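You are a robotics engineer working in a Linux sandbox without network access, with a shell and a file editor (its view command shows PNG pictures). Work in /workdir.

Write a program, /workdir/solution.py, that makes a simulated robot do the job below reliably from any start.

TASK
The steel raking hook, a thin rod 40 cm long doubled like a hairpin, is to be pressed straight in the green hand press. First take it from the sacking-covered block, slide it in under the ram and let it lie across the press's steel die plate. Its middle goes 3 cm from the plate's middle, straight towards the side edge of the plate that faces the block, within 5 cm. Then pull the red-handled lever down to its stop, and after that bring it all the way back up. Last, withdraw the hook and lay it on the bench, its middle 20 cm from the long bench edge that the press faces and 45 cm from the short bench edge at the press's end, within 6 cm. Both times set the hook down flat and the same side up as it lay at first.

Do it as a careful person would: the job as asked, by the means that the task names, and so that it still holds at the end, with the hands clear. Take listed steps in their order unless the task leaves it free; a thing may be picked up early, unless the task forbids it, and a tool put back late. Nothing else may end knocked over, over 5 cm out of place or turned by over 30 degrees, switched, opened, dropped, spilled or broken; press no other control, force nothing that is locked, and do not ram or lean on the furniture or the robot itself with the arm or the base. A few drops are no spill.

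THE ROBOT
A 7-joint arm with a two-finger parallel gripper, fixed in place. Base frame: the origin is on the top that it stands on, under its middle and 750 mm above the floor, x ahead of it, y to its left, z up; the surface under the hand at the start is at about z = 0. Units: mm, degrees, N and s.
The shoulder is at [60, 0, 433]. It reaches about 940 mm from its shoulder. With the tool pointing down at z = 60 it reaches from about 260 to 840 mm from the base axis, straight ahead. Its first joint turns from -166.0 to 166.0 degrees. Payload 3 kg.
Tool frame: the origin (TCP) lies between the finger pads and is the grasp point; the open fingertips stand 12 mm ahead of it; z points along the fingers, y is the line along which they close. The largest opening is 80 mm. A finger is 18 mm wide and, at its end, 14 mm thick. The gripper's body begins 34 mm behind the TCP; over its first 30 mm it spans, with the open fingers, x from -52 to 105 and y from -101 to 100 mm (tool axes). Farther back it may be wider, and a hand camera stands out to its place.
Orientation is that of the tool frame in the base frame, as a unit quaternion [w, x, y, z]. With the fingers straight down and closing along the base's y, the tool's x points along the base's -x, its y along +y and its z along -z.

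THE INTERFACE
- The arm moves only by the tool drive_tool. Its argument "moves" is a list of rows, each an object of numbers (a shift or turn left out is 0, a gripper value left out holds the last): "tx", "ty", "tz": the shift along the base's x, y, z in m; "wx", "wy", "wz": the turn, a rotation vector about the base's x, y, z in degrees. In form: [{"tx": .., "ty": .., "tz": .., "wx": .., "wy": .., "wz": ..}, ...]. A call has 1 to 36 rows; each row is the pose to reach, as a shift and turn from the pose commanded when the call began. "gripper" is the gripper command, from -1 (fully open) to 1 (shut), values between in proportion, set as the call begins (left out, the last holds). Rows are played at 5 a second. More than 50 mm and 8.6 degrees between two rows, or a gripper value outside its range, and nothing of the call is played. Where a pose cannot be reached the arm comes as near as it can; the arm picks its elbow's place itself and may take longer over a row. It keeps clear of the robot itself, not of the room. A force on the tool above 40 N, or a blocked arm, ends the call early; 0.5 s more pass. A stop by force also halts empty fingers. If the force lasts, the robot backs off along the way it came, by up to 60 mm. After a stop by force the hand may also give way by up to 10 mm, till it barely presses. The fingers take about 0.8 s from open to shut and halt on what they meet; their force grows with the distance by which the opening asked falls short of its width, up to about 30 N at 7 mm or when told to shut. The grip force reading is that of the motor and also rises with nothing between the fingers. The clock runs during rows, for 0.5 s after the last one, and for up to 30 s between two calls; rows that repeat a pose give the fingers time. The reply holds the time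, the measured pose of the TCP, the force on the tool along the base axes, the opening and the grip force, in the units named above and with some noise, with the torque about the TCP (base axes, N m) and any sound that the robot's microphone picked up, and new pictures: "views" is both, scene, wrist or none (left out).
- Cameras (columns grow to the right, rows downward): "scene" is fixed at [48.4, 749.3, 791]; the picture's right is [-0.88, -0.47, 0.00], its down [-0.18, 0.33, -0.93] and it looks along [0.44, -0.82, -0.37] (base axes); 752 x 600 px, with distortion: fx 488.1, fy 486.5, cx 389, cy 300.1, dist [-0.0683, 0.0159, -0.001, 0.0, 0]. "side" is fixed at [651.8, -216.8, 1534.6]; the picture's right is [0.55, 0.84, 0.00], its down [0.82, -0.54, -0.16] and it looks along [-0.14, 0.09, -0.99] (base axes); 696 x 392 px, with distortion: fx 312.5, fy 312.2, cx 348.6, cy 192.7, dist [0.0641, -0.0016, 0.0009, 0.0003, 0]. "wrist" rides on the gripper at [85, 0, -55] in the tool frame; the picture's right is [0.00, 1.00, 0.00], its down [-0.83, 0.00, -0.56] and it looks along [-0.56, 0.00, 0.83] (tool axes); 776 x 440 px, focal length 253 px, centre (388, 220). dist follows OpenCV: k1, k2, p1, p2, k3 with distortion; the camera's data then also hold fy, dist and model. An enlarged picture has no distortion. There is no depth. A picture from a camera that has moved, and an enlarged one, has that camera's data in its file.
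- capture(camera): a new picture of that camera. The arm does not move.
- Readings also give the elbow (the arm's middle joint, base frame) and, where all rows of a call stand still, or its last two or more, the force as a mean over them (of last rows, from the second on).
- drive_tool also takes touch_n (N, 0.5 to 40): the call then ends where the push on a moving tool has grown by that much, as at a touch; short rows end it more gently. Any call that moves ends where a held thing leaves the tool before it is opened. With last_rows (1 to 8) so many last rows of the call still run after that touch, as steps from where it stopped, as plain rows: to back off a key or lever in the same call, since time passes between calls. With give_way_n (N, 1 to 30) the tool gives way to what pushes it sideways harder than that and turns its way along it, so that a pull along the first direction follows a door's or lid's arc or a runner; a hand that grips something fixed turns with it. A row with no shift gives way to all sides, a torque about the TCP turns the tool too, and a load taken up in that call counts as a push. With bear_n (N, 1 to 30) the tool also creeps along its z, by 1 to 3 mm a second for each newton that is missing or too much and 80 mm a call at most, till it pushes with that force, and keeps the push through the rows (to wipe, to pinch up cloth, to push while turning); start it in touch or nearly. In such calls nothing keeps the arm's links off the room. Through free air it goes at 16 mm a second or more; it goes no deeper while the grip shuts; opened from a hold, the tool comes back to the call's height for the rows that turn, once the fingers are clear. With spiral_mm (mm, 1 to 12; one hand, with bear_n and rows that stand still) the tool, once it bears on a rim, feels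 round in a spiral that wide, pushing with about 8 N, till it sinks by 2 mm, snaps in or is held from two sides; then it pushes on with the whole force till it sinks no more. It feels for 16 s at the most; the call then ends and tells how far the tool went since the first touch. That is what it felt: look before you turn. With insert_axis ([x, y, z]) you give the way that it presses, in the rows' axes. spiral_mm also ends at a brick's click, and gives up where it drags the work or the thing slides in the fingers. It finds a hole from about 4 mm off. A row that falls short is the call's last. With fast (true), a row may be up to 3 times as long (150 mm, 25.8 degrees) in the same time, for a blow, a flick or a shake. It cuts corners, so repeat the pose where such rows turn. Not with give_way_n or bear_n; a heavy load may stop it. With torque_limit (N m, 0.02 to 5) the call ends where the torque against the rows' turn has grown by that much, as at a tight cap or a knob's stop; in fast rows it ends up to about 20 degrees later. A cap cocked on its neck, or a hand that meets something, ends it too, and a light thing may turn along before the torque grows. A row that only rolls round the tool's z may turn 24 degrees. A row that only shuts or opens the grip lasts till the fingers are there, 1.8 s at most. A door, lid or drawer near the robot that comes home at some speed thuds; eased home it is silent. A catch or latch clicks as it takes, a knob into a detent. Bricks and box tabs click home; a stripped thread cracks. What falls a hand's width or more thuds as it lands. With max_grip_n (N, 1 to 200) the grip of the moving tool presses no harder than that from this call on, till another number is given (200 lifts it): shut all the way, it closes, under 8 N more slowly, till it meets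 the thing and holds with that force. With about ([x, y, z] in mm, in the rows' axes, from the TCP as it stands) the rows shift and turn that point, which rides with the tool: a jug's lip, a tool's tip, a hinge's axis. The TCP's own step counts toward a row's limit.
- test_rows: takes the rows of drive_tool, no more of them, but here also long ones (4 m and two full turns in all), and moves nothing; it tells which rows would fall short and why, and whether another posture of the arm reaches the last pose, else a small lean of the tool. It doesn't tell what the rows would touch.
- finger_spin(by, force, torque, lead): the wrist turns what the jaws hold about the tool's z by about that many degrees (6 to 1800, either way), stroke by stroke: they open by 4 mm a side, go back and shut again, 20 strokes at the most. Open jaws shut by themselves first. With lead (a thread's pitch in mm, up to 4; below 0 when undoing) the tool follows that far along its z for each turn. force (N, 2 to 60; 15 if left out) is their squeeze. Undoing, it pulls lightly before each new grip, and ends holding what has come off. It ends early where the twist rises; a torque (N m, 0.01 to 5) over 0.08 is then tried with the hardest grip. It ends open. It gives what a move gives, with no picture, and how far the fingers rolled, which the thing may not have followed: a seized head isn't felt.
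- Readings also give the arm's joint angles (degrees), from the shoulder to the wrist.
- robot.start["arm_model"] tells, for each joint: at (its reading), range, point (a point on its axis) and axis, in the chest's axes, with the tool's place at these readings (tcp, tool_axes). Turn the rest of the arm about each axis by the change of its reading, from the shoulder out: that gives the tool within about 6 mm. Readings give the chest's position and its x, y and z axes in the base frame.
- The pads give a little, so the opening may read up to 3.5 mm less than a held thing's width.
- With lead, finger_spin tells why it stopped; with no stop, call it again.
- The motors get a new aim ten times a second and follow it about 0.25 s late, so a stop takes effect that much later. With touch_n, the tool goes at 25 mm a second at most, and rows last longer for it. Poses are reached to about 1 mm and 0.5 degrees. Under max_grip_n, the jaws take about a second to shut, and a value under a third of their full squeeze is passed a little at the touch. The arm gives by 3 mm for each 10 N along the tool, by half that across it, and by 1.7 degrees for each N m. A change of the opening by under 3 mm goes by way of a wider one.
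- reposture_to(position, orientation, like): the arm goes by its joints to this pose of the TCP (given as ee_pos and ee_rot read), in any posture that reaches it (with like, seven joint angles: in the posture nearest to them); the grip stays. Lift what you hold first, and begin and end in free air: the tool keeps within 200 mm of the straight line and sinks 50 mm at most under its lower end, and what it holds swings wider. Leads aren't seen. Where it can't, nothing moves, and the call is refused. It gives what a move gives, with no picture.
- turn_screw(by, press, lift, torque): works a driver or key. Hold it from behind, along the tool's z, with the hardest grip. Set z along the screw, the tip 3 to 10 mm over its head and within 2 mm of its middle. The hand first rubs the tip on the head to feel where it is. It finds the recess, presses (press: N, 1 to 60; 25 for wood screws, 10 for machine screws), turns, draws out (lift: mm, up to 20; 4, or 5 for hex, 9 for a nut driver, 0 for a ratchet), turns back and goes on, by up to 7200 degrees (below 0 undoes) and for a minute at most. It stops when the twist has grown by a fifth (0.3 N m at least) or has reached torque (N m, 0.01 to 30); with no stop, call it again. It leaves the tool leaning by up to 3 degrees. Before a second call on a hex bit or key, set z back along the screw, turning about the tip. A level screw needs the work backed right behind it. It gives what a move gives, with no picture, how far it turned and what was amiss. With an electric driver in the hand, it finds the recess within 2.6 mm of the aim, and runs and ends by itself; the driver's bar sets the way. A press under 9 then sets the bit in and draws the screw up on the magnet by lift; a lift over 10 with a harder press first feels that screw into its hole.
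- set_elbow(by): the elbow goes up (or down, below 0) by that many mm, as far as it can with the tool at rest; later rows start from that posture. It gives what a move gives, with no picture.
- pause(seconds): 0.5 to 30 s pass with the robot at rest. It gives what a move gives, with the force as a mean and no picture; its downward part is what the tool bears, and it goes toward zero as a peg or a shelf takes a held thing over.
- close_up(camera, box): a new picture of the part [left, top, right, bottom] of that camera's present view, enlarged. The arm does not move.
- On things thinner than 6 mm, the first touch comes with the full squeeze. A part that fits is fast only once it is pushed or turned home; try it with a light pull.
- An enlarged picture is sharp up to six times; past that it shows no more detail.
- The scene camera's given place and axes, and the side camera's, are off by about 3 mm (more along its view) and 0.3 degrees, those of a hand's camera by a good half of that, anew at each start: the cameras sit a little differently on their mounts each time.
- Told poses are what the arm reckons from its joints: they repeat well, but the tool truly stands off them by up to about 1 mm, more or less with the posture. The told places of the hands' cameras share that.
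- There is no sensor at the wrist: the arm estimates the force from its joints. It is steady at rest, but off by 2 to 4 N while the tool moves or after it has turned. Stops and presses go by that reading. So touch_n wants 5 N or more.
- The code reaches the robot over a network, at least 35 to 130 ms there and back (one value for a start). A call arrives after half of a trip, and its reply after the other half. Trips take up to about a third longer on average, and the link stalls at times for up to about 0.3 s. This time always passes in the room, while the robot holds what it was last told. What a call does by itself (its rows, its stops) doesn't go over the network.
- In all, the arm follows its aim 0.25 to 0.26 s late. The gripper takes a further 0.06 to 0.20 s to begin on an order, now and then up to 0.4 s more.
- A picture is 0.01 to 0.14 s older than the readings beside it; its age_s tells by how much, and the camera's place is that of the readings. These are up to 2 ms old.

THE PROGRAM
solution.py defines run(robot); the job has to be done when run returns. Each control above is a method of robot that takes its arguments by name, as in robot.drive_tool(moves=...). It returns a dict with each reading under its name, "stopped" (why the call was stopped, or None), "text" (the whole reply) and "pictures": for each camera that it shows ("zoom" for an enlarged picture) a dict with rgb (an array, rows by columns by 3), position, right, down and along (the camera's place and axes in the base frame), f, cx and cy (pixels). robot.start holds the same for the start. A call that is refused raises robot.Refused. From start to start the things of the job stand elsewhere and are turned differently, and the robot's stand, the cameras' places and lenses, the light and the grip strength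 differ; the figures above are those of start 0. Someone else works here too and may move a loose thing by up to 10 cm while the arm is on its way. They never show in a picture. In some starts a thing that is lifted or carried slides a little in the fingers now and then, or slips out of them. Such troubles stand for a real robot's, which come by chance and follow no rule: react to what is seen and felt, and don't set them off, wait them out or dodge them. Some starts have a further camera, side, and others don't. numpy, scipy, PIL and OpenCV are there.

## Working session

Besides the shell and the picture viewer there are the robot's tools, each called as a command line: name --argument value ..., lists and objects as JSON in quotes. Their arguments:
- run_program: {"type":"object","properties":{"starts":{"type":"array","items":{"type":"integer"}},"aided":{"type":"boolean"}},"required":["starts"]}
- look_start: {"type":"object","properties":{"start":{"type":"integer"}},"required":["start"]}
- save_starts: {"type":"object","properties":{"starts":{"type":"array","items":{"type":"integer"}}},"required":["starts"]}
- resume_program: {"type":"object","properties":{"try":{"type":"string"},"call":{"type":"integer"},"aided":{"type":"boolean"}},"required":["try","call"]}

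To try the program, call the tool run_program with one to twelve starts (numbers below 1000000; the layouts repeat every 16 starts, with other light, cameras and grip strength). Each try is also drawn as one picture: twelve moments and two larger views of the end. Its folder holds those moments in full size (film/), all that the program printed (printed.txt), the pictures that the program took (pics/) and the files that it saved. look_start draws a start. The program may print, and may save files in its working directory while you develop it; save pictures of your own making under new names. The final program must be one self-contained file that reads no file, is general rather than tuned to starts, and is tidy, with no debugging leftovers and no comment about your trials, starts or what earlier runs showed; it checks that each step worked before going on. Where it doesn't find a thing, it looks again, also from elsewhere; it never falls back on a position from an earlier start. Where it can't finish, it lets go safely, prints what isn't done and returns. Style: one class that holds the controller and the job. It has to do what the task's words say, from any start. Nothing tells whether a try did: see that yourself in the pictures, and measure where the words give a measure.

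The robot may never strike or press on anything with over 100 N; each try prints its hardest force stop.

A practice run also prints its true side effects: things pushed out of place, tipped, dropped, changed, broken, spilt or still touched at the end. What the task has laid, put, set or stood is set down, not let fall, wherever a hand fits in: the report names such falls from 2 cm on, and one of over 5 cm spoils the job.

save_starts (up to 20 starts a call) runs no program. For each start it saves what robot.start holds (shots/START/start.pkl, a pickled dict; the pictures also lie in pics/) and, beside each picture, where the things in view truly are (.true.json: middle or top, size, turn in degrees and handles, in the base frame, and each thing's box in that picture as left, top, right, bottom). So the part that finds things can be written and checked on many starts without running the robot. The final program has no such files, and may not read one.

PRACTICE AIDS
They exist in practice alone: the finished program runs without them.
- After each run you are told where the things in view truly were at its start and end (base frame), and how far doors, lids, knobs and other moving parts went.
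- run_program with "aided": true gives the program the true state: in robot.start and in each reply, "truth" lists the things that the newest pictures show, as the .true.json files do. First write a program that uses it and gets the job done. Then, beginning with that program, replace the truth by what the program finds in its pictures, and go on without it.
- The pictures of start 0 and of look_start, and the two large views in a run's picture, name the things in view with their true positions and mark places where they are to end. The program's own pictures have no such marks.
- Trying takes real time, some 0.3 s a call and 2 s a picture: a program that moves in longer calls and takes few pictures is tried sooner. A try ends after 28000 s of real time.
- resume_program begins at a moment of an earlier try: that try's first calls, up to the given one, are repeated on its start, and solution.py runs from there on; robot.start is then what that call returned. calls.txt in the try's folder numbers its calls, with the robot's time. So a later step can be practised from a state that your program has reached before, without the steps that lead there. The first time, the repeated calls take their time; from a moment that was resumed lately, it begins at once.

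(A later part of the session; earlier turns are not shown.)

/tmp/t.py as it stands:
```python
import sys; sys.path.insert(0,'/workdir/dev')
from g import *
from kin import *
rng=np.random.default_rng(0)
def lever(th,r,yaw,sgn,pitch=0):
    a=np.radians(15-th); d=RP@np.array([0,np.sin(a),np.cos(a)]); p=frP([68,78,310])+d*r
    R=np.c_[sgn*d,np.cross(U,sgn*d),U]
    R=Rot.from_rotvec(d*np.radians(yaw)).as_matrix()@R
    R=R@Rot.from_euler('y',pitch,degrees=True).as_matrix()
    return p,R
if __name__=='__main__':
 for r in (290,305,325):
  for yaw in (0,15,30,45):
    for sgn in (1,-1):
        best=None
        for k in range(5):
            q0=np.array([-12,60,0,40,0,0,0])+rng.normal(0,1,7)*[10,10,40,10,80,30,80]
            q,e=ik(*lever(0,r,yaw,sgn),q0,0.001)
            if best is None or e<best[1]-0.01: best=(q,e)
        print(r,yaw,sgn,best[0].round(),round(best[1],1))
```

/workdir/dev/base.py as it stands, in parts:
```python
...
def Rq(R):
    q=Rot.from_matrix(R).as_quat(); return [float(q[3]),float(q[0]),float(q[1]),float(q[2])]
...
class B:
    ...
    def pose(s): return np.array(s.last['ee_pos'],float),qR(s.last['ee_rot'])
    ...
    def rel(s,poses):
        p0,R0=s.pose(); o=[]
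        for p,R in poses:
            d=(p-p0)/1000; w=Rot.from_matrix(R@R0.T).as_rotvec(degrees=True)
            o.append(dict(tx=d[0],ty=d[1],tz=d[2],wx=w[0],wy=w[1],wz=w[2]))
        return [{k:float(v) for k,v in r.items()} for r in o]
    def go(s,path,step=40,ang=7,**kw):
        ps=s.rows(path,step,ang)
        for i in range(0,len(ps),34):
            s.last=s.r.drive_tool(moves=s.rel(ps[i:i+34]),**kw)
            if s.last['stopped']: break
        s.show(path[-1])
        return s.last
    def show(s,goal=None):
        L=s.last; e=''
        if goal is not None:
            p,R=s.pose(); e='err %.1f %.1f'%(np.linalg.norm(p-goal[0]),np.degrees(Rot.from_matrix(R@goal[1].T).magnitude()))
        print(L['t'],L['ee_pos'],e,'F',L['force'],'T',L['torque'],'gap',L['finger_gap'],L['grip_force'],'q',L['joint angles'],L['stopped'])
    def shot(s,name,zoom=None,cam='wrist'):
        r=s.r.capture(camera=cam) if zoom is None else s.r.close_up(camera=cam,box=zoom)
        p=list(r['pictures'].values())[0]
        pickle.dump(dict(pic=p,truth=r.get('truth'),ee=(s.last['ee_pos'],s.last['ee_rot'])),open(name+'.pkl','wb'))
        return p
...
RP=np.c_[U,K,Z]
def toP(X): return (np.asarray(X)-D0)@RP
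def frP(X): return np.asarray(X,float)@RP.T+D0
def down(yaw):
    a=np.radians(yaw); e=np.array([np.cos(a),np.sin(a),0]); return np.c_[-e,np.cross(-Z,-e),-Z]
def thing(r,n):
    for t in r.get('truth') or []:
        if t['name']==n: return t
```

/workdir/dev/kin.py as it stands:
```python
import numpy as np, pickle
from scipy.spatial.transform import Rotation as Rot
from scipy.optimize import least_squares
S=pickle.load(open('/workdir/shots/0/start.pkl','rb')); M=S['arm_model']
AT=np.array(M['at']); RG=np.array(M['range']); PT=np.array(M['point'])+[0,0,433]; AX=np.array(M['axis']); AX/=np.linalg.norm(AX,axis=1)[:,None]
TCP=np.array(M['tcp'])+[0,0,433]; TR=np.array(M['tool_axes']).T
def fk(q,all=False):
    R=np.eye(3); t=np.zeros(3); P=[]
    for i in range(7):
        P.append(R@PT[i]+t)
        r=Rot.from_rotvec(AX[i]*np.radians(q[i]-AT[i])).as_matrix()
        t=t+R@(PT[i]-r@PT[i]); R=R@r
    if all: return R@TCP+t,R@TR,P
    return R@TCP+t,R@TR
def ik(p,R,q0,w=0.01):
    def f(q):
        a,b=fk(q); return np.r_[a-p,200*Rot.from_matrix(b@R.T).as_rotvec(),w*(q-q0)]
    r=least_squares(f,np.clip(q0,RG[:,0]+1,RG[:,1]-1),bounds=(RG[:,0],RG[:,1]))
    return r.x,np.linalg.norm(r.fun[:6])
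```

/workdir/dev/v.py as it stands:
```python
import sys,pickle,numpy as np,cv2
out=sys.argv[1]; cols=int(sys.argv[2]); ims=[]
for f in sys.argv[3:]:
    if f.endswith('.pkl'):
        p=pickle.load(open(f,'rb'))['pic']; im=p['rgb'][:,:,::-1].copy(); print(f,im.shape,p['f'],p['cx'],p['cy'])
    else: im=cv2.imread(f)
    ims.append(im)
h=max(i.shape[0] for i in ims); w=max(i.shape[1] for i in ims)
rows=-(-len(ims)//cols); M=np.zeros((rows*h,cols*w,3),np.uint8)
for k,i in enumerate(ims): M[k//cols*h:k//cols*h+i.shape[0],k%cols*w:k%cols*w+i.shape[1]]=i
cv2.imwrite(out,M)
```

View /tmp/a.png

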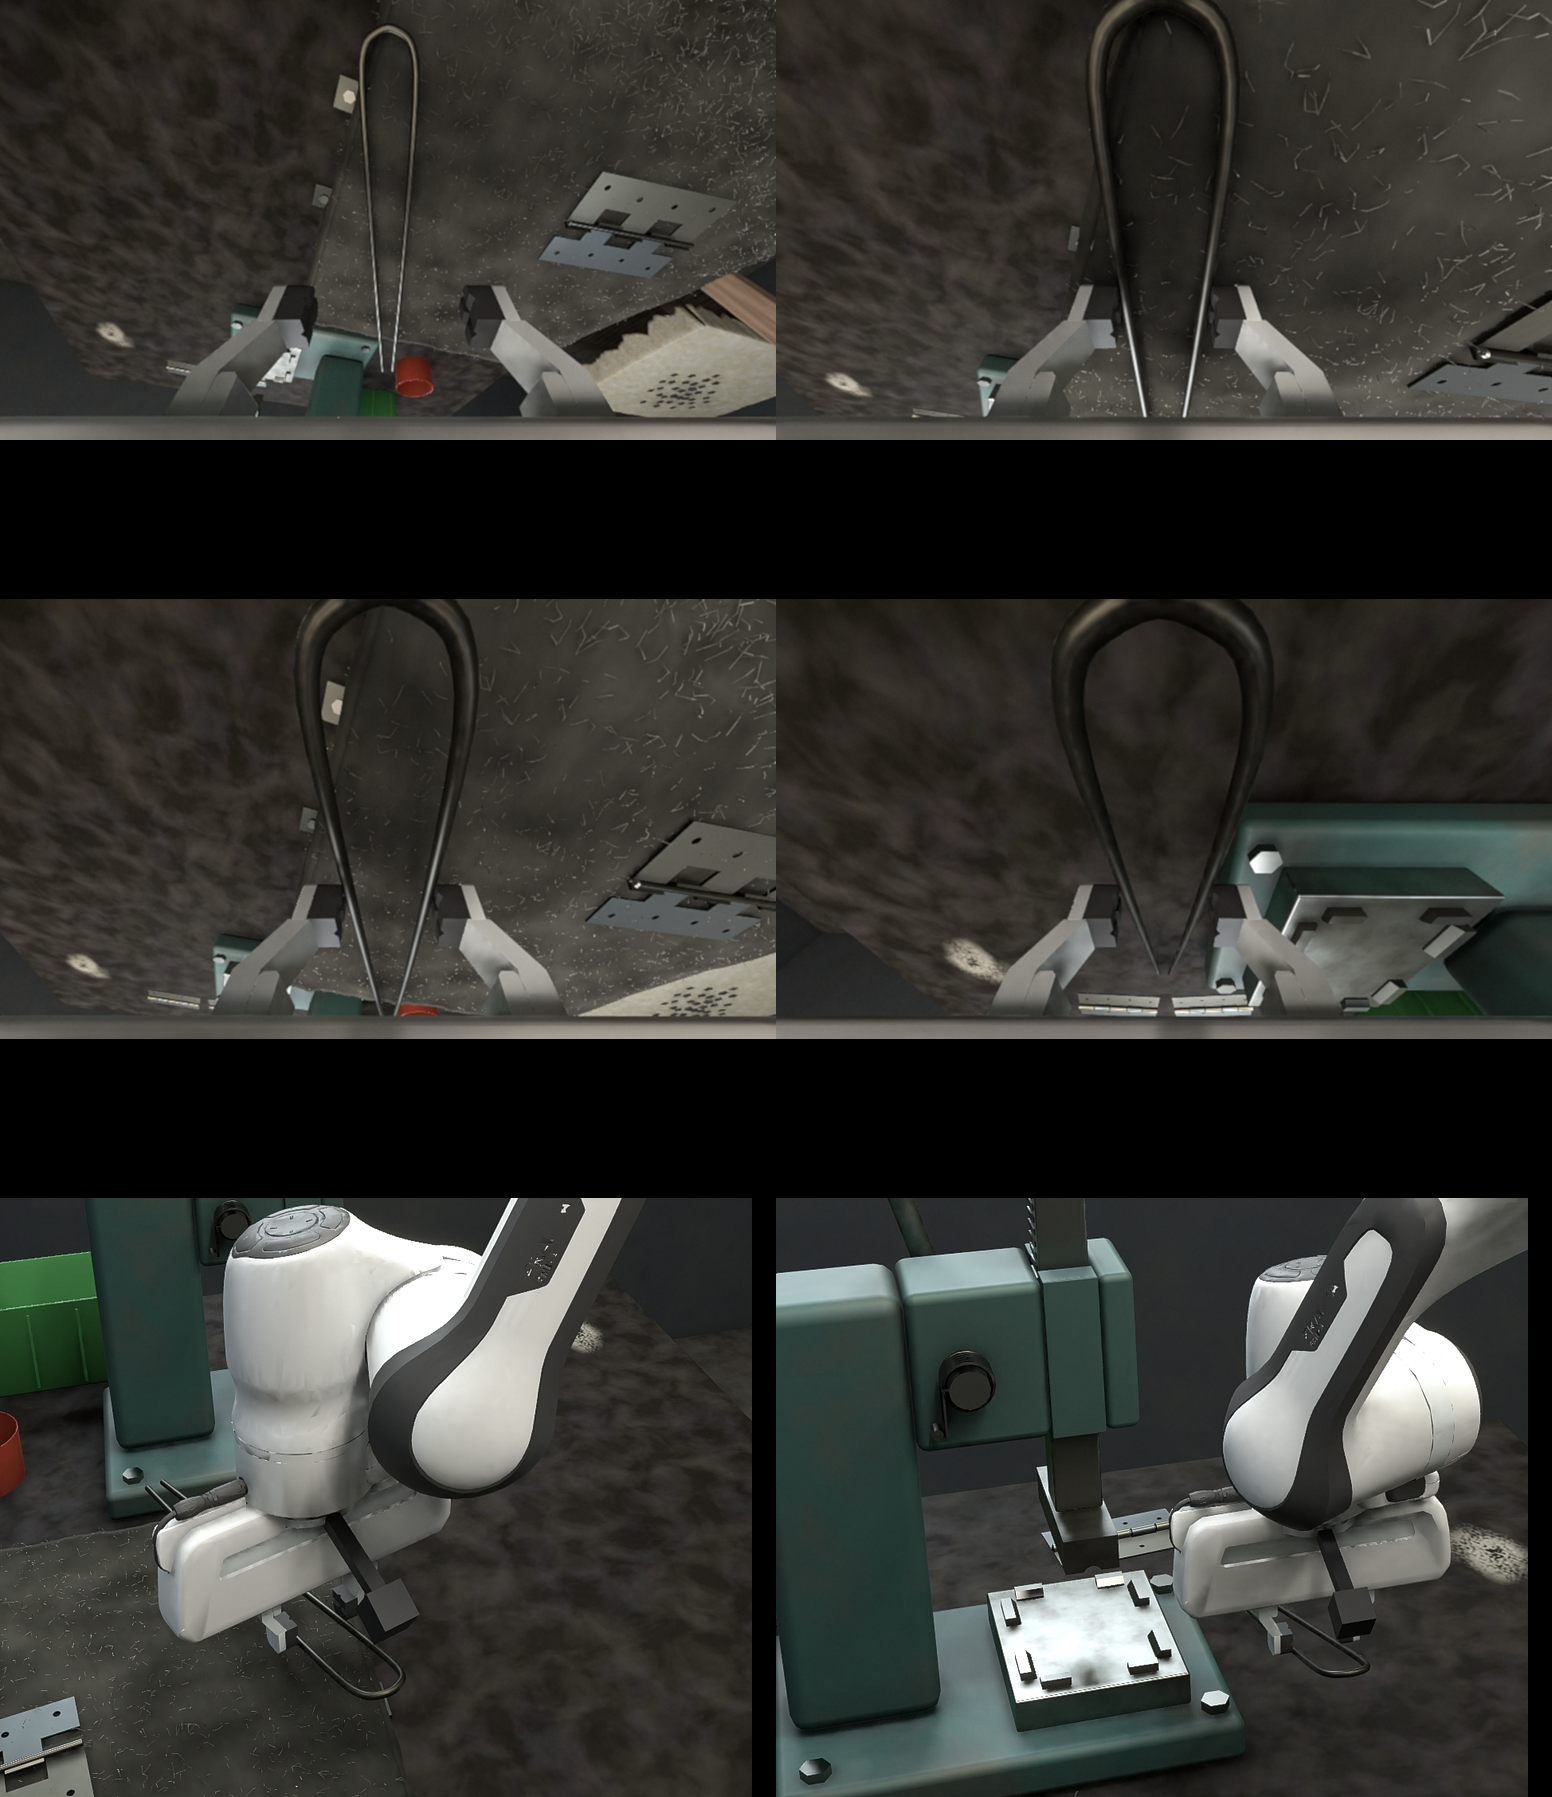

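```bash
cd /workdir; cat > dev/e3.py <<'EOF'
def run(robot):
    b=B(robot); b.show=lambda *a:None
    def hk():
        r=robot.capture(camera='wrist'); return thing(r,'raking hook')
    h=thing(robot.start,'raking hook'); print(h)
    first=True
    for s,mode in ((-25,0),(-40,0),(-55,0),(-70,0),(0,0),(-100,1),(-70,1)):
        a=np.radians(h['yaw']); ex=np.array([np.cos(a),np.sin(a),0]); ey=np.array([np.sin(a),-np.cos(a),0])
        if mode==0: g=np.array(h['centre'])+s*ex+(4+s*0.022)*ey; R=down(h['yaw']-1.3); op=-0.4
        else: g=np.array(h['centre'])+s*ex+18.5*ey; R=down(h['yaw']); op=0.65
        g[2]=188
        if first: b.go([(g+[0,0,80],R)],gripper=op); first=False
        b.go([(g+[0,0,35],R)],gripper=op)
        b.go([(g+[0,0,20],R)])
        b.go([(g+[0,0,2],R)],step=3,touch_n=6); 
        p,_=b.pose()
        b.go([(p,R)]*6,gripper=1)
        print('s',s,mode,p,b.last['finger_gap'],b.last['grip_force'])
        b.go([(p+[0,0,40],R)],step=10); print('  ',hk()['foot_top_z'],b.last['finger_gap'])
        b.last=robot.pause(seconds=8); print('  ',hk()['foot_top_z'],b.last['finger_gap'],b.last['force'])
        b.go([(p+[0,0,80],R),(p+[0,0,40],R),(p+[0,-60,80],R),(p+[0,0,40],R)],step=30); print('  ',hk(),b.last['finger_gap'])
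        b.shot('s%d_%d'%(-s,mode))
        b.go([(p+[0,0,0.5],R)],step=5)
        b.go([(p+[0,0,0.5],R)]*3,gripper=op)
        b.go([(p+[0,0,30],R)])
        h=hk(); print('  ',h)
EOF
cat dev/base.py dev/e3.py > solution.py
```

```text
(no output)
```

run_program --starts '[0]' --aided true

```text
start 0: the program ran to its end; ended at 160 s after 106 calls; force stops 0; side effects: none; picture: runs/004_start0/film.png
truly, at the start (base frame, mm): raking hook middle [532.0, 199.0, 188.0], turned -24.0 degrees; press die top [799.0, -247.0, 62.0], turned -45.0 degrees; press lever middle [929.0, -211.0, 456.0], turned to -0.0 degrees (shut 0.0, open 85.0); bench's press end top [516.0, -474.0, 0.0], turned -45.0 degrees
truly, at the end (base frame, mm): raking hook middle [533.0, 200.0, 188.0], turned -24.0 degrees; press die top [799.0, -247.0, 62.0], turned -45.0 degrees; press lever middle [929.0, -211.0, 456.0], turned to -0.0 degrees (shut 0.0, open 85.0); bench's press end top [516.0, -474.0, 0.0], turned -45.0 degrees; laid set's two-tab leaf middle [591.0, 396.0, 188.0], turned 53.0 degrees; laid set's pin middle [575.0, 408.0, 189.0], turned 53.0 degrees; laid set's three-tab leaf middle [560.0, 420.0, 188.0], turned -127.0 degrees; hinge pin middle [175.0, 366.0, 48.0], turned -23.0 degrees; hinge pin middle [188.0, 403.0, 42.0], turned 7.0 degrees; hinge pin middle [163.0, 383.0, 53.0], turned -20.0 degrees; two-tab hinge leaf middle [336.0, 520.0, 38.0], turned -122.0 degrees; hinge pin middle [149.0, 370.0, 52.0], turned -13.0 degrees; hinge pin middle [263.0, 502.0, 50.0], turned 8.0 degrees; hinge pin middle [140.0, 343.0, 42.0], turned -16.0 degrees; hinge pin middle [290.0, 517.0, 45.0], turned 20.0 degrees; hinge pin middle [229.0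, 482.0, 45.0], turned 18.0 degrees
truly, parts that move: press lever turns from 0 (shut) to 85 (open) degrees: -0 at the start, -0 to -0 on the way, -0 at the end
]} 32.8
   {'name': 'raking hook', 'centre': [533.0, 199.0, 188.0], 'size': [397.0, 43.0, 7.0], 'yaw': -24.0, 'tilt': 0, 'foot_top_z': [184.0, 191.0]}
s -40 0 [495.7 212.7 197.3] 33.6 30.8
   [223.0, 232.0] 33.6
   [219.0, 234.0] 33.6 [-1.0, 0.5, -1.7]
   {'name': 'raking hook', 'centre': [533.0, 200.0, 226.0], 'size': [397.0, 43.0, 7.0], 'yaw': -24.0, 'tilt': 3, 'foot_top_z': [213.0, 238.0]} 33.6
   {'name': 'raking hook', 'centre': [533.0, 200.0, 188.0], 'size': [397.0, 43.0, 7.0], 'yaw': -24.0, 'tilt': 0, 'foot_top_z': [184.0, 191.0]}
s -55 0 [481.9 219.9 197.1] 34.2 29.7
   [185.0, 251.0] 34.2
   [170.0, 258.0] 34.4 [0.4, 0.6, -1.4]
   {'name': 'raking hook', 'centre': [532.0, 201.0, 214.0], 'size': [397.0, 43.0, 7.0], 'yaw': -24.0, 'tilt': 12, 'foot_top_z': [170.0, 257.0]} 34.4
   {'name': 'raking hook', 'centre': [533.0, 200.0, 188.0], 'size': [397.0, 43.0, 7.0], 'yaw': -24.0, 'tilt': 0, 'foot_top_z': [184.0, 191.0]}
s -70 0 [468.4 226.5 197.2] 35.2 30.2
   [171.0, 253.0] 35.2
   [171.0, 253.0] 35.2 [-0.9, 0.6, -1.9]
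   {'name': 'raking hook', 'centre': [532.0, 202.0, 212.0], 'size': [397.0, 43.0, 7.0], 'yaw': -24.0, 'tilt': 11, 'foot_top_z': [171.0, 254.0]} 35.2
   {'name': 'raking hook', 'centre': [533.0, 201.0, 188.0], 'size': [397.0, 43.0, 7.0], 'yaw': -24.0, 'tilt': 0, 'foot_top_z': [184.0, 191.0]}
s 0 0 [531.6 196.3 197.1] 31.6 30.5
   [223.0, 232.0] 31.6
   [223.0, 231.0] 31.6 [-0.4, 1.1, 0.5]
   {'name': 'raking hook', 'centre': [534.0, 200.0, 228.0], 'size': [397.0, 43.0, 7.0], 'yaw': -24.0, 'tilt': 1, 'foot_top_z': [224.0, 233.0]} 31.6
   {'name': 'raking hook', 'centre': [534.0, 200.0, 188.0], 'size': [397.0, 43.0, 7.0], 'yaw': -24.0, 'tilt': 0, 'foot_top_z': [184.0, 191.0]}
s -100 1 [434.7 224.6 197.1] 4.0 30.0
   [165.0, 246.0] 4.0
   [165.0, 245.0] 4.0 [0.5, -0.2, -0.1]
   {'name': 'raking hook', 'centre': [530.0, 199.0, 204.0], 'size': [397.0, 43.0, 7.0], 'yaw': -24.0, 'tilt': 35, 'foot_top_z': [164.0, 245.0]} 4.0
   {'name': 'raking hook', 'centre': [534.0, 200.0, 188.0], 'size': [397.0, 43.0, 7.0], 'yaw': -24.0, 'tilt': 0, 'foot_top_z': [184.0, 191.0]}
s -70 1 [461.9 211.7 197. ] 4.0 30.3
   [223.0, 231.0] 4.0
   [223.0, 230.0] 4.0 [0.2, 0.7, -1.1]
   {'name': 'raking hook', 'centre': [534.0, 201.0, 227.0], 'size': [397.0, 43.0, 7.0], 'yaw': -24.0, 'tilt': 2, 'foot_top_z': [222.0, 231.0]} 4.0
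   {'name': 'raking hook', 'centre': [533.0, 200.0, 188.0], 'size': [397.0, 43.0, 7.0], 'yaw': -24.0, 'tilt': 0, 'foot_top_z': [184.0, 191.0]}
```

```bash
cd /workdir; head -8 runs/004_start0/printed.txt; cd runs/004_start0;  python3 ../../dev/v.py /tmp/a.png 2 s25_0.pkl s70_1.pkl
```

```text
{'name': 'raking hook', 'centre': [532.0, 199.0, 188.0], 'size': [397.0, 43.0, 7.0], 'yaw': -24.0, 'tilt': 0, 'foot_top_z': [184.0, 191.0]}
s -25 0 [508.7 205.5 197.2] 32.8 29.7
   [224.0, 230.0] 32.8
   [224.0, 231.0] 32.8 [0.5, -0.6, -0.9]
   {'name': 'raking hook', 'centre': [533.0, 200.0, 227.0], 'size': [397.0, 43.0, 7.0], 'yaw': -24.0, 'tilt': 0, 'foot_top_z': [224.0, 231.0]} 32.8
   {'name': 'raking hook', 'centre': [533.0, 199.0, 188.0], 'size': [397.0, 43.0, 7.0], 'yaw': -24.0, 'tilt': 0, 'foot_top_z': [184.0, 191.0]}
s -40 0 [495.7 212.7 197.3] 33.6 30.8
   [223.0, 232.0] 33.6
s25_0.pkl (440, 776, 3) 253.0 388.0 220.0
s70_1.pkl (440, 776, 3) 253.0 388.0 220.0
```

View /tmp/a.png

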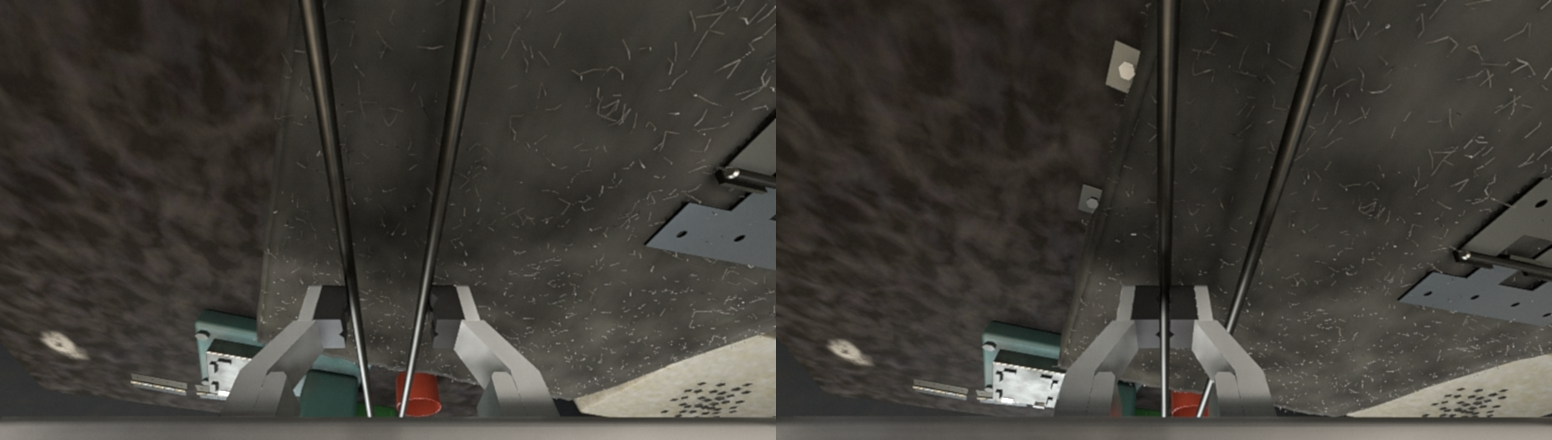

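```bash
cd /workdir; cat > /tmp/t2.py <<'EOF'
import sys; sys.path.insert(0,'/workdir/dev'); sys.path.insert(0,'/tmp')
from t import *
from scipy.spatial.transform import Slerp
def down(yaw):
    a=np.radians(yaw); e=np.array([np.cos(a),np.sin(a),0]); return np.c_[-e,np.cross(-Z,-e),-Z]
for sgn in (1,-1):
  for yaw,pitch in ((0,0),(20,0),(10,20*sgn),(25,20*sgn),(10,35*sgn)):
    q=np.array([-15,20,0,100,0,60,30.]); p0,R0=frP([-250,-60,520]),down(-45)
    q,e=ik(p0,R0,q)
    p1,R1=lever(0,292,yaw,sgn,-pitch); pre=p1-R1[:,2]*80
    sl=Slerp([0,1],Rot.from_matrix([R0,R1])); out=[]; em=0; dm=0
    path=[(p0+(pre-p0)*t,sl(t).as_matrix()) for t in np.linspace(0,1,14)]+[(pre+(p1-pre)*t,R1) for t in (.5,1)]+[lever(th,292,yaw,sgn,-pitch) for th in range(5,90,5)]
    for i,(p,R) in enumerate(path):
        qn,e=ik(p,R,q,0.05); 
        if i>13: dm=max(dm,abs(qn-q).max())
        q=qn; em=max(em,e)
        if i in (15,23,32): out.append(q.round().astype(int).tolist())
    print(sgn,yaw,pitch,R1[:,2].round(2),'err %.1f dq %.0f'%(em,dm),out)
EOF
time python3 /tmp/t2.py
```

```text
1 0 0 [ 0.71 -0.71  0.  ] err 71.8 dq 37 [[15, 67, -49, 44, 90, -18, 119], [20, 67, -73, 57, 147, -12, 119], [13, 44, -56, 93, 164, 22, 119]]
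1 20 0 [ 0.9  -0.43 -0.09] err 45.9 dq 177 [[13, 66, -49, 42, 90, -4, 119], [31, 77, -93, 80, 164, 23, 119], [-97, 99, 89, 101, 144, 45, -2]]
1 10 20 [ 0.7  -0.61 -0.37] err 88.2 dq 21 [[21, 59, -53, 58, 90, 0, 119], [-2, 36, -20, 69, 111, -7, 108], [-11, 31, -27, 103, 164, 47, 93]]
1 25 20 [ 0.81 -0.39 -0.43] err 59.8 dq 15 [[20, 59, -58, 57, 90, 15, 119], [6, 33, -36, 78, 130, 17, 88], [-15, 35, -26, 105, 164, 68, 88]]
1 10 35 [ 0.56 -0.58 -0.59] err 124.6 dq 13 [[24, 56, -58, 65, 90, 10, 119], [-14, 29, -3, 80, 90, -2, 119], [-56, 31, 22, 98, 132, 38, 95]]
-1 0 0 [ 0.71 -0.71  0.  ] err 78.9 dq 40 [[-8, 55, -2, 39, -94, 36, 82], [-75, 64, 86, 89, -156, 58, 119], [-96, 99, 97, 99, -156, 42, 119]]
-1 20 0 [ 0.9  -0.43 -0.09] err 105.7 dq 27 [[-16, 54, 4, 40, -89, 12, 72], [-78, 68, 87, 84, -164, 33, 119], [-95, 99, 95, 88, -161, 16, 119]]
-1 10 -20 [ 0.7  -0.61 -0.37] err 20.5 dq 50 [[-6, 61, -11, 27, -39, 39, 38], [-1, 35, -39, 86, -40, -17, 83], [-89, 99, 93, 104, -6, -33, -27]]
-1 25 -20 [ 0.81 -0.39 -0.43] err 6.1 dq 27 [[-12, 54, 2, 39, -32, 27, 20], [-41, 35, 16, 87, -31, -24, 40], [-87, 99, 81, 95, -50, -33, 10]]
-1 10 -35 [ 0.56 -0.58 -0.59] err 25.0 dq 21 [[2, 61, -36, 27, -2, 48, 24], [-18, 27, -4, 87, 27, 4, 2], [-93, 89, 89, 106, 8, -22, -28]]
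real	0m7.584s
user	0m7.470s
sys	0m0.076s
```

```bash
cd /workdir; cat >> dev/kin.py <<'EOF'
def _rot(a,t):
    c,s=np.cos(t),np.sin(t); x,y,z=a
    Kx=np.array([[0,-z,y],[z,0,-x],[-y,x,0]]); return np.eye(3)+s*Kx+(1-c)*Kx@Kx
def fkj(q):
    R=np.eye(3); t=np.zeros(3); P=[];A=[]
    for i in range(7):
        P.append(R@PT[i]+t); A.append(R@AX[i])
        r=_rot(AX[i],np.radians(q[i]-AT[i])); t=t+R@(PT[i]-r@PT[i]); R=R@r
    p=R@TCP+t; P=np.array(P);A=np.array(A)
    return p,R@TR,np.vstack([np.cross(A,p-P).T,200*A.T]),P
def dls(p,R,q,n=15):
    q=np.array(q,float)
    for _ in range(n):
        a,b,J,_P=fkj(q); E=R@b.T
        e=np.r_[p-a,200*Rot.from_matrix(E).as_rotvec()]
        if np.linalg.norm(e)<0.3: break
        d=np.degrees(J.T@np.linalg.solve(J@J.T+25*np.eye(6),e)); m=abs(d).max()
        q=np.clip(q+d*min(1,20/m),RG[:,0],RG[:,1])
    return q,np.linalg.norm(e),np.linalg.svd(J)[1][-1]
EOF
cat > /tmp/t2.py <<'EOF'
import sys; sys.path.insert(0,'/workdir/dev'); sys.path.insert(0,'/tmp')
from t import *
res=[]
for sgn in (1,-1):
  for yaw in (0,15,30,45):
   for pitch in (-15,0,15,30):
    best=None
    p1,R1=lever(0,292,yaw,sgn,-pitch*sgn); pre=p1-R1[:,2]*80
    for k in range(12):
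        q0=np.array([-12,45,0,70,0,20,-45])+rng.normal(0,1,7)*[5,5,15,5,80,30,90]
        q,e,_=dls(pre,R1,q0,40)
        if e>1: continue
        qs=[q];em=0;sm=1e9
        for p,R in [(pre+(p1-pre)*t,R1) for t in (.5,1)]+[lever(th,292,yaw,sgn,-pitch*sgn) for th in range(5,90,8)]:
            q,e,s=dls(p,R,q); qs.append(q); em=max(em,e); sm=min(sm,s)
        qs=np.array(qs); marg=np.minimum(qs-RG[:,0],RG[:,1]-qs).min()
        sc=min(marg,30)+sm-10*(em>1)*em
        if best is None or sc>best[0]: best=(sc,marg,sm,em,qs)
    if best: 
        print(sgn,yaw,pitch,R1[:,2].round(2),'marg %.0f sv %.0f err %.1f'%best[1:4],[best[4][i].round().astype(int).tolist() for i in (0,2,-1)])
EOF
time python3 /tmp/t2.py
```

```text
1 0 -15 [ 0.73 -0.64  0.25] marg 31 sv 40 err 0.2 [[23, 41, -41, 75, -116, 39, -53], [5, 57, -34, 42, -101, 30, -69], [3, 37, -38, 99, -133, 43, 55]]
1 0 0 [ 0.71 -0.71  0.  ] marg 3 sv 38 err 0.3 [[-11, 34, 11, 72, -111, 47, -83], [-13, 55, 13, 39, -105, 40, -99], [-43, 29, 12, 101, -161, 42, 50]]
1 0 15 [ 0.64 -0.73 -0.25] marg 0 sv 6 err 100.4 [[22, 43, -44, 64, -45, 32, -115], [12, 62, -55, 41, -13, 32, -132], [-22, 43, -18, 104, -7, -33, -93]]
1 0 30 [ 0.52 -0.7  -0.48] marg 3 sv 17 err 36.9 [[9, 57, -37, 27, -16, 59, -142], [2, 67, -48, 18, 2, 57, -146], [-86, 66, 69, 106, -6, -30, -164]]
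1 15 -15 [ 0.88 -0.44  0.19] marg 20 sv 20 err 0.1 [[32, 48, -63, 74, -139, 18, -13], [4, 63, -53, 34, -100, 7, -50], [15, 50, -53, 100, -135, 54, 76]]
1 15 0 [ 0.86 -0.51 -0.07] marg 0 sv 24 err 19.8 [[11, 34, -32, 72, -106, 13, -70], [-5, 54, -20, 42, -75, 12, -103], [-3, 36, -33, 104, -164, 57, 77]]
1 15 15 [ 0.78 -0.54 -0.31] marg 0 sv 30 err 114.7 [[-28, 34, 28, 70, -87, 34, -115], [-22, 57, 30, 38, -82, 35, -133], [-95, 99, 101, 94, -164, 21, -36]]
1 15 30 [ 0.65 -0.53 -0.54] marg 0 sv 14 err 745.1 [[-2, 38, -7, 55, -36, 42, -147], [-6, 63, -14, 18, -18, 50, -159], [-19, 99, 24, 6, 39, 151, -122]]
1 30 0 [ 0.95 -0.27 -0.13] marg 0 sv 11 err 48.9 [[4, 40, -20, 52, 164, -8, 16], [10, 67, -51, 38, 79, 5, 119], [-66, 43, 36, 105, 164, 77, 51]]
1 30 15 [ 0.87 -0.31 -0.37] marg 0 sv 34 err 44.4 [[3, 30, -20, 79, -12, 4, -171], [-6, 52, -12, 47, -7, 15, -176], [-82, 99, 82, 89, -62, -33, -165]]
1 30 30 [ 0.73 -0.33 -0.6 ] marg 0 sv 31 err 126.9 [[6, 36, -24, 61, 2, 33, -181], [-6, 58, -15, 27, 0, 43, -180], [-92, 99, 96, 104, -37, -14, -203]]
1 45 -15 [1.   0.03 0.07] marg 3 sv 22 err 0.3 [[-24, 30, 14, 75, 141, 22, 20], [-13, 56, 11, 35, 109, 10, 51], [-64, 57, 38, 97, 161, 101, 48]]
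1 45 0 [ 0.98 -0.02 -0.18] marg 13 sv 27 err 0.3 [[-21, 32, 19, 71, 93, 2, 65], [-9, 53, 1, 43, 61, 8, 106], [-78, 61, 50, 98, 139, 83, 44]]
1 45 15 [ 0.9  -0.06 -0.43] marg 0 sv 34 err 47.6 [[31, 52, -74, 70, 95, 39, 115], [10, 67, -69, 38, 92, 38, 119], [-25, 43, -18, 101, 164, 93, 78]]
1 45 30 [ 0.76 -0.11 -0.64] marg 0 sv 15 err 835.6 [[-23, 37, 18, 56, -10, 38, -194], [-15, 62, 12, 20, -8, 49, -197], [-97, 90, 87, 94, 78, 28, 59]]
-1 0 -15 [ 0.73 -0.64  0.25] marg 0 sv 48 err 0.3 [[37, 93, -105, 82, -1, -3, 81], [17, 87, -105, 50, -1, 8, 81], [24, 92, -79, 100, 44, -23, 119]]
-1 0 0 [ 0.71 -0.71  0.  ] marg 0 sv 8 err 47.1 [[37, 92, -105, 73, 59, 17, 21], [14, 90, -112, 41, 52, 24, 37], [28, 99, -96, 92, 164, 19, 1]]
-1 0 15 [ 0.64 -0.73 -0.25] marg 0 sv 31 err 95.5 [[37, 68, -85, 66, 23, 27, 31], [9, 70, -66, 29, 5, 37, 42], [-35, 42, -1, 104, -6, -33, 74]]
-1 0 30 [ 0.52 -0.7  -0.48] marg 3 sv 6 err 31.8 [[14, 64, -70, 27, 18, 59, 32], [-1, 70, -48, 10, 3, 60, 34], [-86, 66, 69, 106, -6, -30, 17]]
-1 15 -15 [ 0.88 -0.44  0.19] marg 0 sv 29 err 13.5 [[30, 96, -117, 83, -21, -26, 114], [11, 80, -102, 45, -29, -8, 108], [16, 99, -79, 86, 70, -33, 104]]
-1 15 0 [ 0.86 -0.51 -0.07] marg 0 sv 52 err 120.8 [[36, 57, -73, 84, 0, -12, 40], [13, 65, -62, 51, -1, 0, 40], [12, 85, -70, 98, 31, -33, 119]]
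-1 15 15 [ 0.78 -0.54 -0.31] marg 0 sv 14 err 29.6 [[38, 63, -80, 73, 53, 18, -7], [15, 73, -78, 40, 49, 26, 7], [-14, 31, -24, 105, 164, 54, -95]]
-1 15 30 [ 0.65 -0.53 -0.54] marg 0 sv 14 err 749.5 [[0, 38, -12, 55, -32, 41, 32], [-5, 63, -18, 19, -15, 49, 21], [-22, 99, 19, 6, 41, 147, 64]]
-1 30 0 [ 0.95 -0.27 -0.13] marg 0 sv 7 err 20.7 [[18, 41, -36, 62, 131, -2, -121], [7, 64, -38, 39, 65, 2, -44], [-67, 44, 37, 105, 164, 77, -129]]
-1 30 15 [ 0.87 -0.31 -0.37] marg 9 sv 17 err 0.3 [[23, 38, -45, 77, 41, 8, -29], [8, 59, -43, 44, 40, 18, -18], [-56, 36, 21, 104, 155, 69, -114]]
-1 30 30 [ 0.73 -0.33 -0.6 ] marg 0 sv 31 err 136.1 [[-25, 37, 26, 59, -42, 39, 18], [-8, 56, -8, 32, -8, 41, 2], [-93, 99, 100, 107, -16, -14, -44]]
-1 45 -15 [1.   0.03 0.07] marg 19 sv 20 err 0.1 [[-35, 33, 29, 74, 140, 18, -167], [-17, 58, 24, 34, 99, 7, -130], [-77, 70, 55, 95, 143, 93, -143]]
-1 45 0 [ 0.98 -0.02 -0.18] marg 16 sv 22 err 0.2 [[-30, 35, 33, 71, 86, -2, -114], [-12, 53, 8, 44, 54, 6, -72], [-91, 83, 71, 95, 119, 66, -147]]
-1 45 15 [ 0.9  -0.06 -0.43] marg 36 sv 35 err 0.2 [[-5, 30, -8, 74, 39, 14, -50], [-6, 53, -12, 42, 34, 23, -38], [-83, 59, 53, 97, 126, 69, -129]]
-1 45 30 [ 0.76 -0.11 -0.64] marg 0 sv 13 err 720.1 [[0, 37, -22, 56, 24, 40, -29], [-10, 62, -12, 19, 16, 49, -21], [-23, 99, 10, 6, 61, 120, 72]]
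real	0m8.840s
user	0m8.980s
sys	0m0.044s
```

```bash
cd /workdir; cat > dev/e4.py <<'EOF'
def lever(th,r=292,yaw=0,pitch=8):
    a=np.radians(15-th); d=RP@np.array([0,np.sin(a),np.cos(a)]); p=frP([68,78,310])+d*r
    R=np.c_[d,np.cross(U,d),U]
    R=Rot.from_rotvec(d*np.radians(yaw)).as_matrix()@R
    return p,R@Rot.from_euler('y',pitch,degrees=True).as_matrix()
def run(robot):
    b=B(robot)
    for tilt in (0,12):
        R=Rot.from_rotvec(K*np.radians(-tilt)).as_matrix()@down(-45)
        print(R[:,2])
        b.go([(frP([-260,-20,300]),R),(frP([-140,0,85]),R)],gripper=0.2)
        b.go([(frP([-70,0,85]),R)],step=4,touch_n=6); print('touch',toP(b.last['ee_pos']))
        b.go([(frP([-200,0,85]),R)])
    b.go([(frP([-260,-60,300]),down(-45)),(np.array([560,0,620.]),down(-45))],gripper=-1)
    p,R=lever(0); 
    b.last=robot.reposture_to(position=(p-R[:,2]*330+[0,0,80]).tolist(),orientation=Rq(R),like=[25,0,-10,100,-110,50,-70]); b.show()
    b.go([(p-R[:,2]*90,R)]); b.shot('pre')
    b.go([(p,R)],step=20); b.shot('at')
    print(robot.test_rows(moves=b.rel([lever(t) for t in range(5,90,5)]))['text'])
    b.go([(p,R)]*6,gripper=1,max_grip_n=15); b.shot('sc0',cam='scene')
    for t in list(range(10,81,10))+[83,86,89]:
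        b.go([lever(t-5),lever(t)] if t<81 else [lever(t)],step=15,ang=3,touch_n=20)
        if b.last['stopped']: break
    r=robot.capture(camera='scene'); print(thing(r,'press lever')); b.shot('sc1',cam='scene')
    for t in list(range(80,-1,-10))+[-3,-6]:
        b.go([lever(t+3),lever(t)] if t>=0 else [lever(t)],step=15,ang=3,touch_n=20)
        if b.last['stopped']: break
    r=robot.capture(camera='scene'); print(thing(r,'press lever'))
EOF
cat dev/base.py dev/e4.py > solution.py
```

```text
(no output)
```

run_program --starts '[0]' --aided true

```text
start 0: the program ran to its end; ended at 77 s after 39 calls; force stops 0; side effects: press lever is still touched; picture: runs/005_start0/film.png
truly, at the start (base frame, mm): raking hook middle [532.0, 199.0, 188.0], turned -24.0 degrees; press die top [799.0, -247.0, 62.0], turned -45.0 degrees; press lever middle [929.0, -211.0, 456.0], turned to -0.0 degrees (shut 0.0, open 85.0); bench's press end top [516.0, -474.0, 0.0], turned -45.0 degrees
truly, at the end (base frame, mm): raking hook middle [532.0, 199.0, 188.0], turned -24.0 degrees; press die top [799.0, -247.0, 62.0], turned -45.0 degrees; press lever middle [929.0, -211.0, 456.0], turned to 0.0 degrees (shut 0.0, open 85.0); bench's press end top [516.0, -474.0, 0.0], turned -45.0 degrees; press ram middle [799.0, -247.0, 281.0], slid to 0.0 (shut 0.0, open 86.0)
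truly, parts that move: press lever turns from 0 (shut) to 85 (open) degrees: -0 at the start, -0 to 85 on the way, 0 at the end; press ram slides from 0 (shut) to 86 (open) mm: -0 at the start, -0 to 86 on the way, 0 at the end; hinge's free leaf turns from 178 (shut) to 0 (open) degrees: -0 at the start, -0 to -0 on the way, -0 at the end; hinge's free leaf turns from 178 (shut) to 0 (open) degrees: -0 at the start, -0 to -0 on the way, -0 at the end; hinge's free leaf turns from 178 (shut) to 0 (open) degrees: -0 at the start, -0 to -0 on the way, -0 at the end
one
51.8 [708.2, -435.5, 410.1] err 5.2 0.5 F [2.7, 2.8, 12.5] T [-0.41, 0.11, 0.01] gap 30.0 13.7 q [-26.2, 29.4, -4.8, 101.2, -148.9, 47.2, 49.8] None
53.2 [709.4, -434.4, 413.2] err 23.7 2.1 F [4.0, 0.6, 4.0] T [-0.45, -0.09, -0.06] gap 30.8 13.0 q [-26.2, 29.3, -4.6, 101.1, -149.0, 47.4, 51.4] stopped in row 2: the force on the tool changed by as much as was asked; the commanded pose now lies on the row's line, as far along as the tool got
{'name': 'press lever', 'centre': [801.0, -339.0, 364.0], 'handles': [[687.0, -455.0, 425.0]], 'moves': 'turns', 'axis': [0.71, -0.71, 0.0], 'pivot': [898.0, -236.0, 310.0], 'now': 84.3, 'shut_open': [0.0, 85.0]}
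54.9 [714.6, -428.5, 433.2] err 1.5 1.2 F [3.7, -1.3, 6.0] T [-0.13, 0.38, -0.03] gap 30.0 13.6 q [-24.8, 27.7, -5.7, 100.1, -146.3, 44.1, 41.7] None
57.5 [732.7, -410.0, 477.4] err 1.0 0.3 F [3.3, -2.0, 4.9] T [-0.16, 0.16, 0.02] gap 30.0 13.9 q [-21.9, 25.6, -7.0, 98.1, -143.9, 43.2, 28.8] None
60.2 [756.2, -386.2, 517.1] err 0.7 0.2 F [4.3, -4.3, 7.2] T [0.15, 0.23, 0.01] gap 30.0 13.4 q [-19.1, 24.8, -7.9, 94.4, -140.5, 40.8, 14.2] None
62.9 [783.9, -358.1, 549.4] err 0.3 0.3 F [3.5, -1.7, 6.2] T [-0.02, 0.17, -0.12] gap 30.0 13.7 q [-16.0, 25.4, -8.4, 89.8, -135.6, 39.7, -1.0] None
65.5 [814.8, -326.8, 574.5] err 0.5 0.4 F [5.0, -1.7, 5.6] T [-0.04, 0.26, -0.06] gap 30.0 13.6 q [-13.4, 27.4, -8.6, 83.9, -130.7, 37.7, -16.5] None
68.1 [848.7, -292.7, 591.3] err 1.0 0.3 F [4.0, -1.2, 5.6] T [-0.21, 0.24, -0.35] gap 30.0 13.7 q [-10.7, 31.0, -8.7, 77.1, -126.4, 37.5, -31.2] None
70.6 [884.3, -256.8, 599.8] err 1.6 0.4 F [3.9, 0.8, 3.9] T [-0.3, 0.13, 0.1] gap 30.0 14.1 q [-8.7, 36.1, -8.2, 68.5, -120.5, 36.1, -47.9] None
73.2 [920.3, -221.0, 599.6] err 1.6 0.2 F [3.5, 1.8, 0.8] T [0.04, -0.09, 0.11] gap 30.0 13.7 q [-7.1, 43.2, -7.2, 57.9, -114.9, 36.1, -64.4] None
75.7 [955.0, -186.0, 590.6] err 1.7 0.2 F [1.7, 2.1, 1.2] T [-0.12, 0.3, -0.05] gap 30.0 13.3 q [-6.6, 53.5, -4.8, 42.8, -108.6, 35.7, -83.1] None
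76.8 [957.0, -187.7, 591.9] err 15.3 2.7 F [8.9, -1.2, 2.6] T [0.14, -0.16, -0.18] gap 30.0 13.6 q [-6.8, 54.8, -4.8, 40.7, -108.1, 35.6, -84.3] stopped in row 2: the force on the tool changed by as much as was asked; the commanded pose now lies on the row's line, as far along as the tool got
{'name': 'press lever', 'centre': [929.0, -211.0, 456.0], 'handles': [[962.0, -180.0, 624.0]], 'moves': 'turns', 'axis': [0.71, -0.71, 0.0], 'pivot': [898.0, -236.0, 310.0], 'now': 0.0, 'shut_open': [0.0, 85.0]}
```

```bash
cd /workdir; head -26 runs/005_start0/printed.txt | cut -c1-190; cd runs/005_start0;  python3 ../../dev/v.py /tmp/a.png 2 pre.pkl at.pkl sc0.pkl sc1.pkl
```

```text
[ 0.  0. -1.]
5.4 [700.5, -148.5, 85.0] err 0.7 0.3 F [1.0, 1.0, 0.3] T [0.0, -0.01, 0.12] gap 32.2 0.1 q [-13.2, 50.0, 0.2, 97.6, -0.5, 32.5, 32.6] None
7.5 [715.6, -163.8, 84.9] err 47.8 0.3 F [0.3, -1.2, 0.8] T [0.05, 0.02, 0.03] gap 32.2 0.0 q [-14.1, 52.5, 0.1, 92.7, -0.4, 34.8, 31.6] stopped in row 8: the force on the tool changed by as
touch [-117.80398975   -0.14142136   84.9       ]
8.6 [657.8, -105.8, 85.2] err 0.4 0.7 F [1.8, -1.5, 0.7] T [0.07, 0.1, -0.02] gap 32.2 0.0 q [-10.3, 43.9, 0.2, 110.8, -0.3, 24.7, 34.8] None
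[ 0.14701577 -0.14701577 -0.9781476 ]
11.8 [700.6, -147.6, 84.9] err 0.7 0.6 F [-1.0, -0.9, 1.2] T [0.08, 0.0, -0.08] gap 32.2 0.0 q [-6.5, 48.7, -6.3, 104.9, -7.2, 17.5, 41.6] None
14.5 [723.9, -173.3, 85.1] err 35.2 0.3 F [0.7, 1.1, 0.7] T [-0.17, 0.09, 0.1] gap 32.2 0.1 q [-9.4, 51.9, -5.2, 98.2, -6.5, 19.9, 38.8] stopped in row 11: the force on the tool changed by a
touch [-105.21748904   -0.98994949   85.1       ]
15.7 [657.7, -105.3, 85.3] err 0.4 0.3 F [1.5, -0.6, -0.7] T [0.12, 0.24, 0.02] gap 32.2 0.1 q [-0.7, 43.6, -8.8, 116.5, -7.5, 11.0, 45.5] None
19.4 [559.9, 0.9, 619.7] err 1.0 0.2 F [1.8, 0.2, 0.4] T [-0.15, 0.26, 0.02] gap 79.8 0.2 q [-3.2, -10.2, 2.9, 102.3, 0.5, 87.9, 44.5] None
22.9 [716.4, 37.1, 626.9]  F [1.6, 1.4, -0.8] T [-0.29, -0.16, -0.03] gap 79.8 0.0 q [14.1, 1.1, 1.7, 115.7, -112.9, 66.4, -71.4] None
24.8 [890.0, -127.1, 580.7] err 1.6 0.2 F [1.1, 1.3, -0.9] T [-0.29, -0.15, -0.13] gap 79.8 0.1 q [1.1, 32.3, -6.0, 77.5, -119.1, 46.2, -68.4] None
26.4 [955.6, -187.4, 592.0] err 0.9 0.2 F [1.4, 1.3, -1.5] T [-0.39, -0.14, -0.23] gap 79.8 0.1 q [-7.5, 53.9, -3.0, 41.9, -108.9, 36.0, -84.2] None
every row is in reach
28.3 [955.7, -184.9, 591.8] err 1.6 0.0 F [1.0, 1.0, -2.3] T [-0.47, -0.26, -0.08] gap 44.0 0.4 q [-7.2, 53.8, -3.2, 42.1, -109.2, 36.1, -83.9] None
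31.0 [921.0, -219.6, 600.9] err 2.5 0.5 F [1.5, 4.9, 0.2] T [0.14, 0.12, 0.14] gap 30.0 13.4 q [-7.3, 43.2, -6.8, 57.8, -115.6, 35.9, -64.3] None
33.7 [884.2, -256.1, 600.9] err 1.8 0.2 F [-1.2, 8.2, -0.5] T [0.02, 0.08, -0.08] gap 30.0 14.0 q [-8.3, 36.1, -8.6, 68.5, -120.7, 36.5, -47.4] None
36.4 [848.8, -292.3, 592.4] err 1.1 0.2 F [0.3, 7.0, -1.7] T [-0.35, -0.16, -0.05] gap 30.0 14.0 q [-10.0, 31.0, -9.6, 77.0, -125.5, 37.0, -31.7] None
39.0 [814.7, -327.1, 575.0] err 0.5 0.3 F [-1.7, 8.8, 1.2] T [0.05, 0.06, 0.14] gap 30.0 14.6 q [-12.3, 27.5, -10.0, 83.9, -130.8, 37.7, -15.6] None
41.6 [784.0, -358.5, 550.0] err 0.8 0.2 F [-2.5, 7.9, 2.2] T [-0.06, 0.09, -0.03] gap 30.0 13.6 q [-17.1, 25.4, -7.3, 89.7, -136.4, 39.4, -0.9] None
44.2 [756.3, -386.6, 517.3] err 1.1 0.2 F [-0.7, 7.5, 3.1] T [-0.2, 0.06, 0.12] gap 30.0 13.5 q [-19.7, 24.8, -7.1, 94.4, -140.4, 41.3, 14.1] None
46.8 [733.2, -410.4, 478.0] err 1.4 0.3 F [-4.2, 7.6, 4.6] T [-0.16, 0.08, 0.14] gap 30.0 13.7 q [-22.5, 25.6, -6.4, 97.9, -144.7, 42.8, 29.0] None
49.4 [715.6, -428.3, 434.7] err 1.9 0.1 F [1.2, 5.0, 4.2] T [-0.16, 0.23, -0.08] gap 30.0 13.6 q [-24.9, 27.7, -5.5, 100.3, -147.3, 45.4, 42.1] None
50.6 [710.8, -432.6, 420.2] err 1.5 0.3 F [2.2, 1.9, 6.2] T [-0.1, -0.05, -0.11] gap 30.0 13.6 q [-25.6, 28.7, -5.1, 100.8, -147.8, 46.3, 46.1] None
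51.8 [708.2, -435.5, 410.1] err 5.2 0.5 F [2.7, 2.8, 12.5] T [-0.41, 0.11, 0.01] gap 30.0 13.7 q [-26.2, 29.4, -4.8, 101.2, -148.9, 47.2, 49.8] None
pre.pkl (440, 776, 3) 253.0 388.0 220.0
at.pkl (440, 776, 3) 253.0 388.0 220.0
sc0.pkl (600, 752, 3) 488.1 389.0 300.1
sc1.pkl (600, 752, 3) 488.1 389.0 300.1
```

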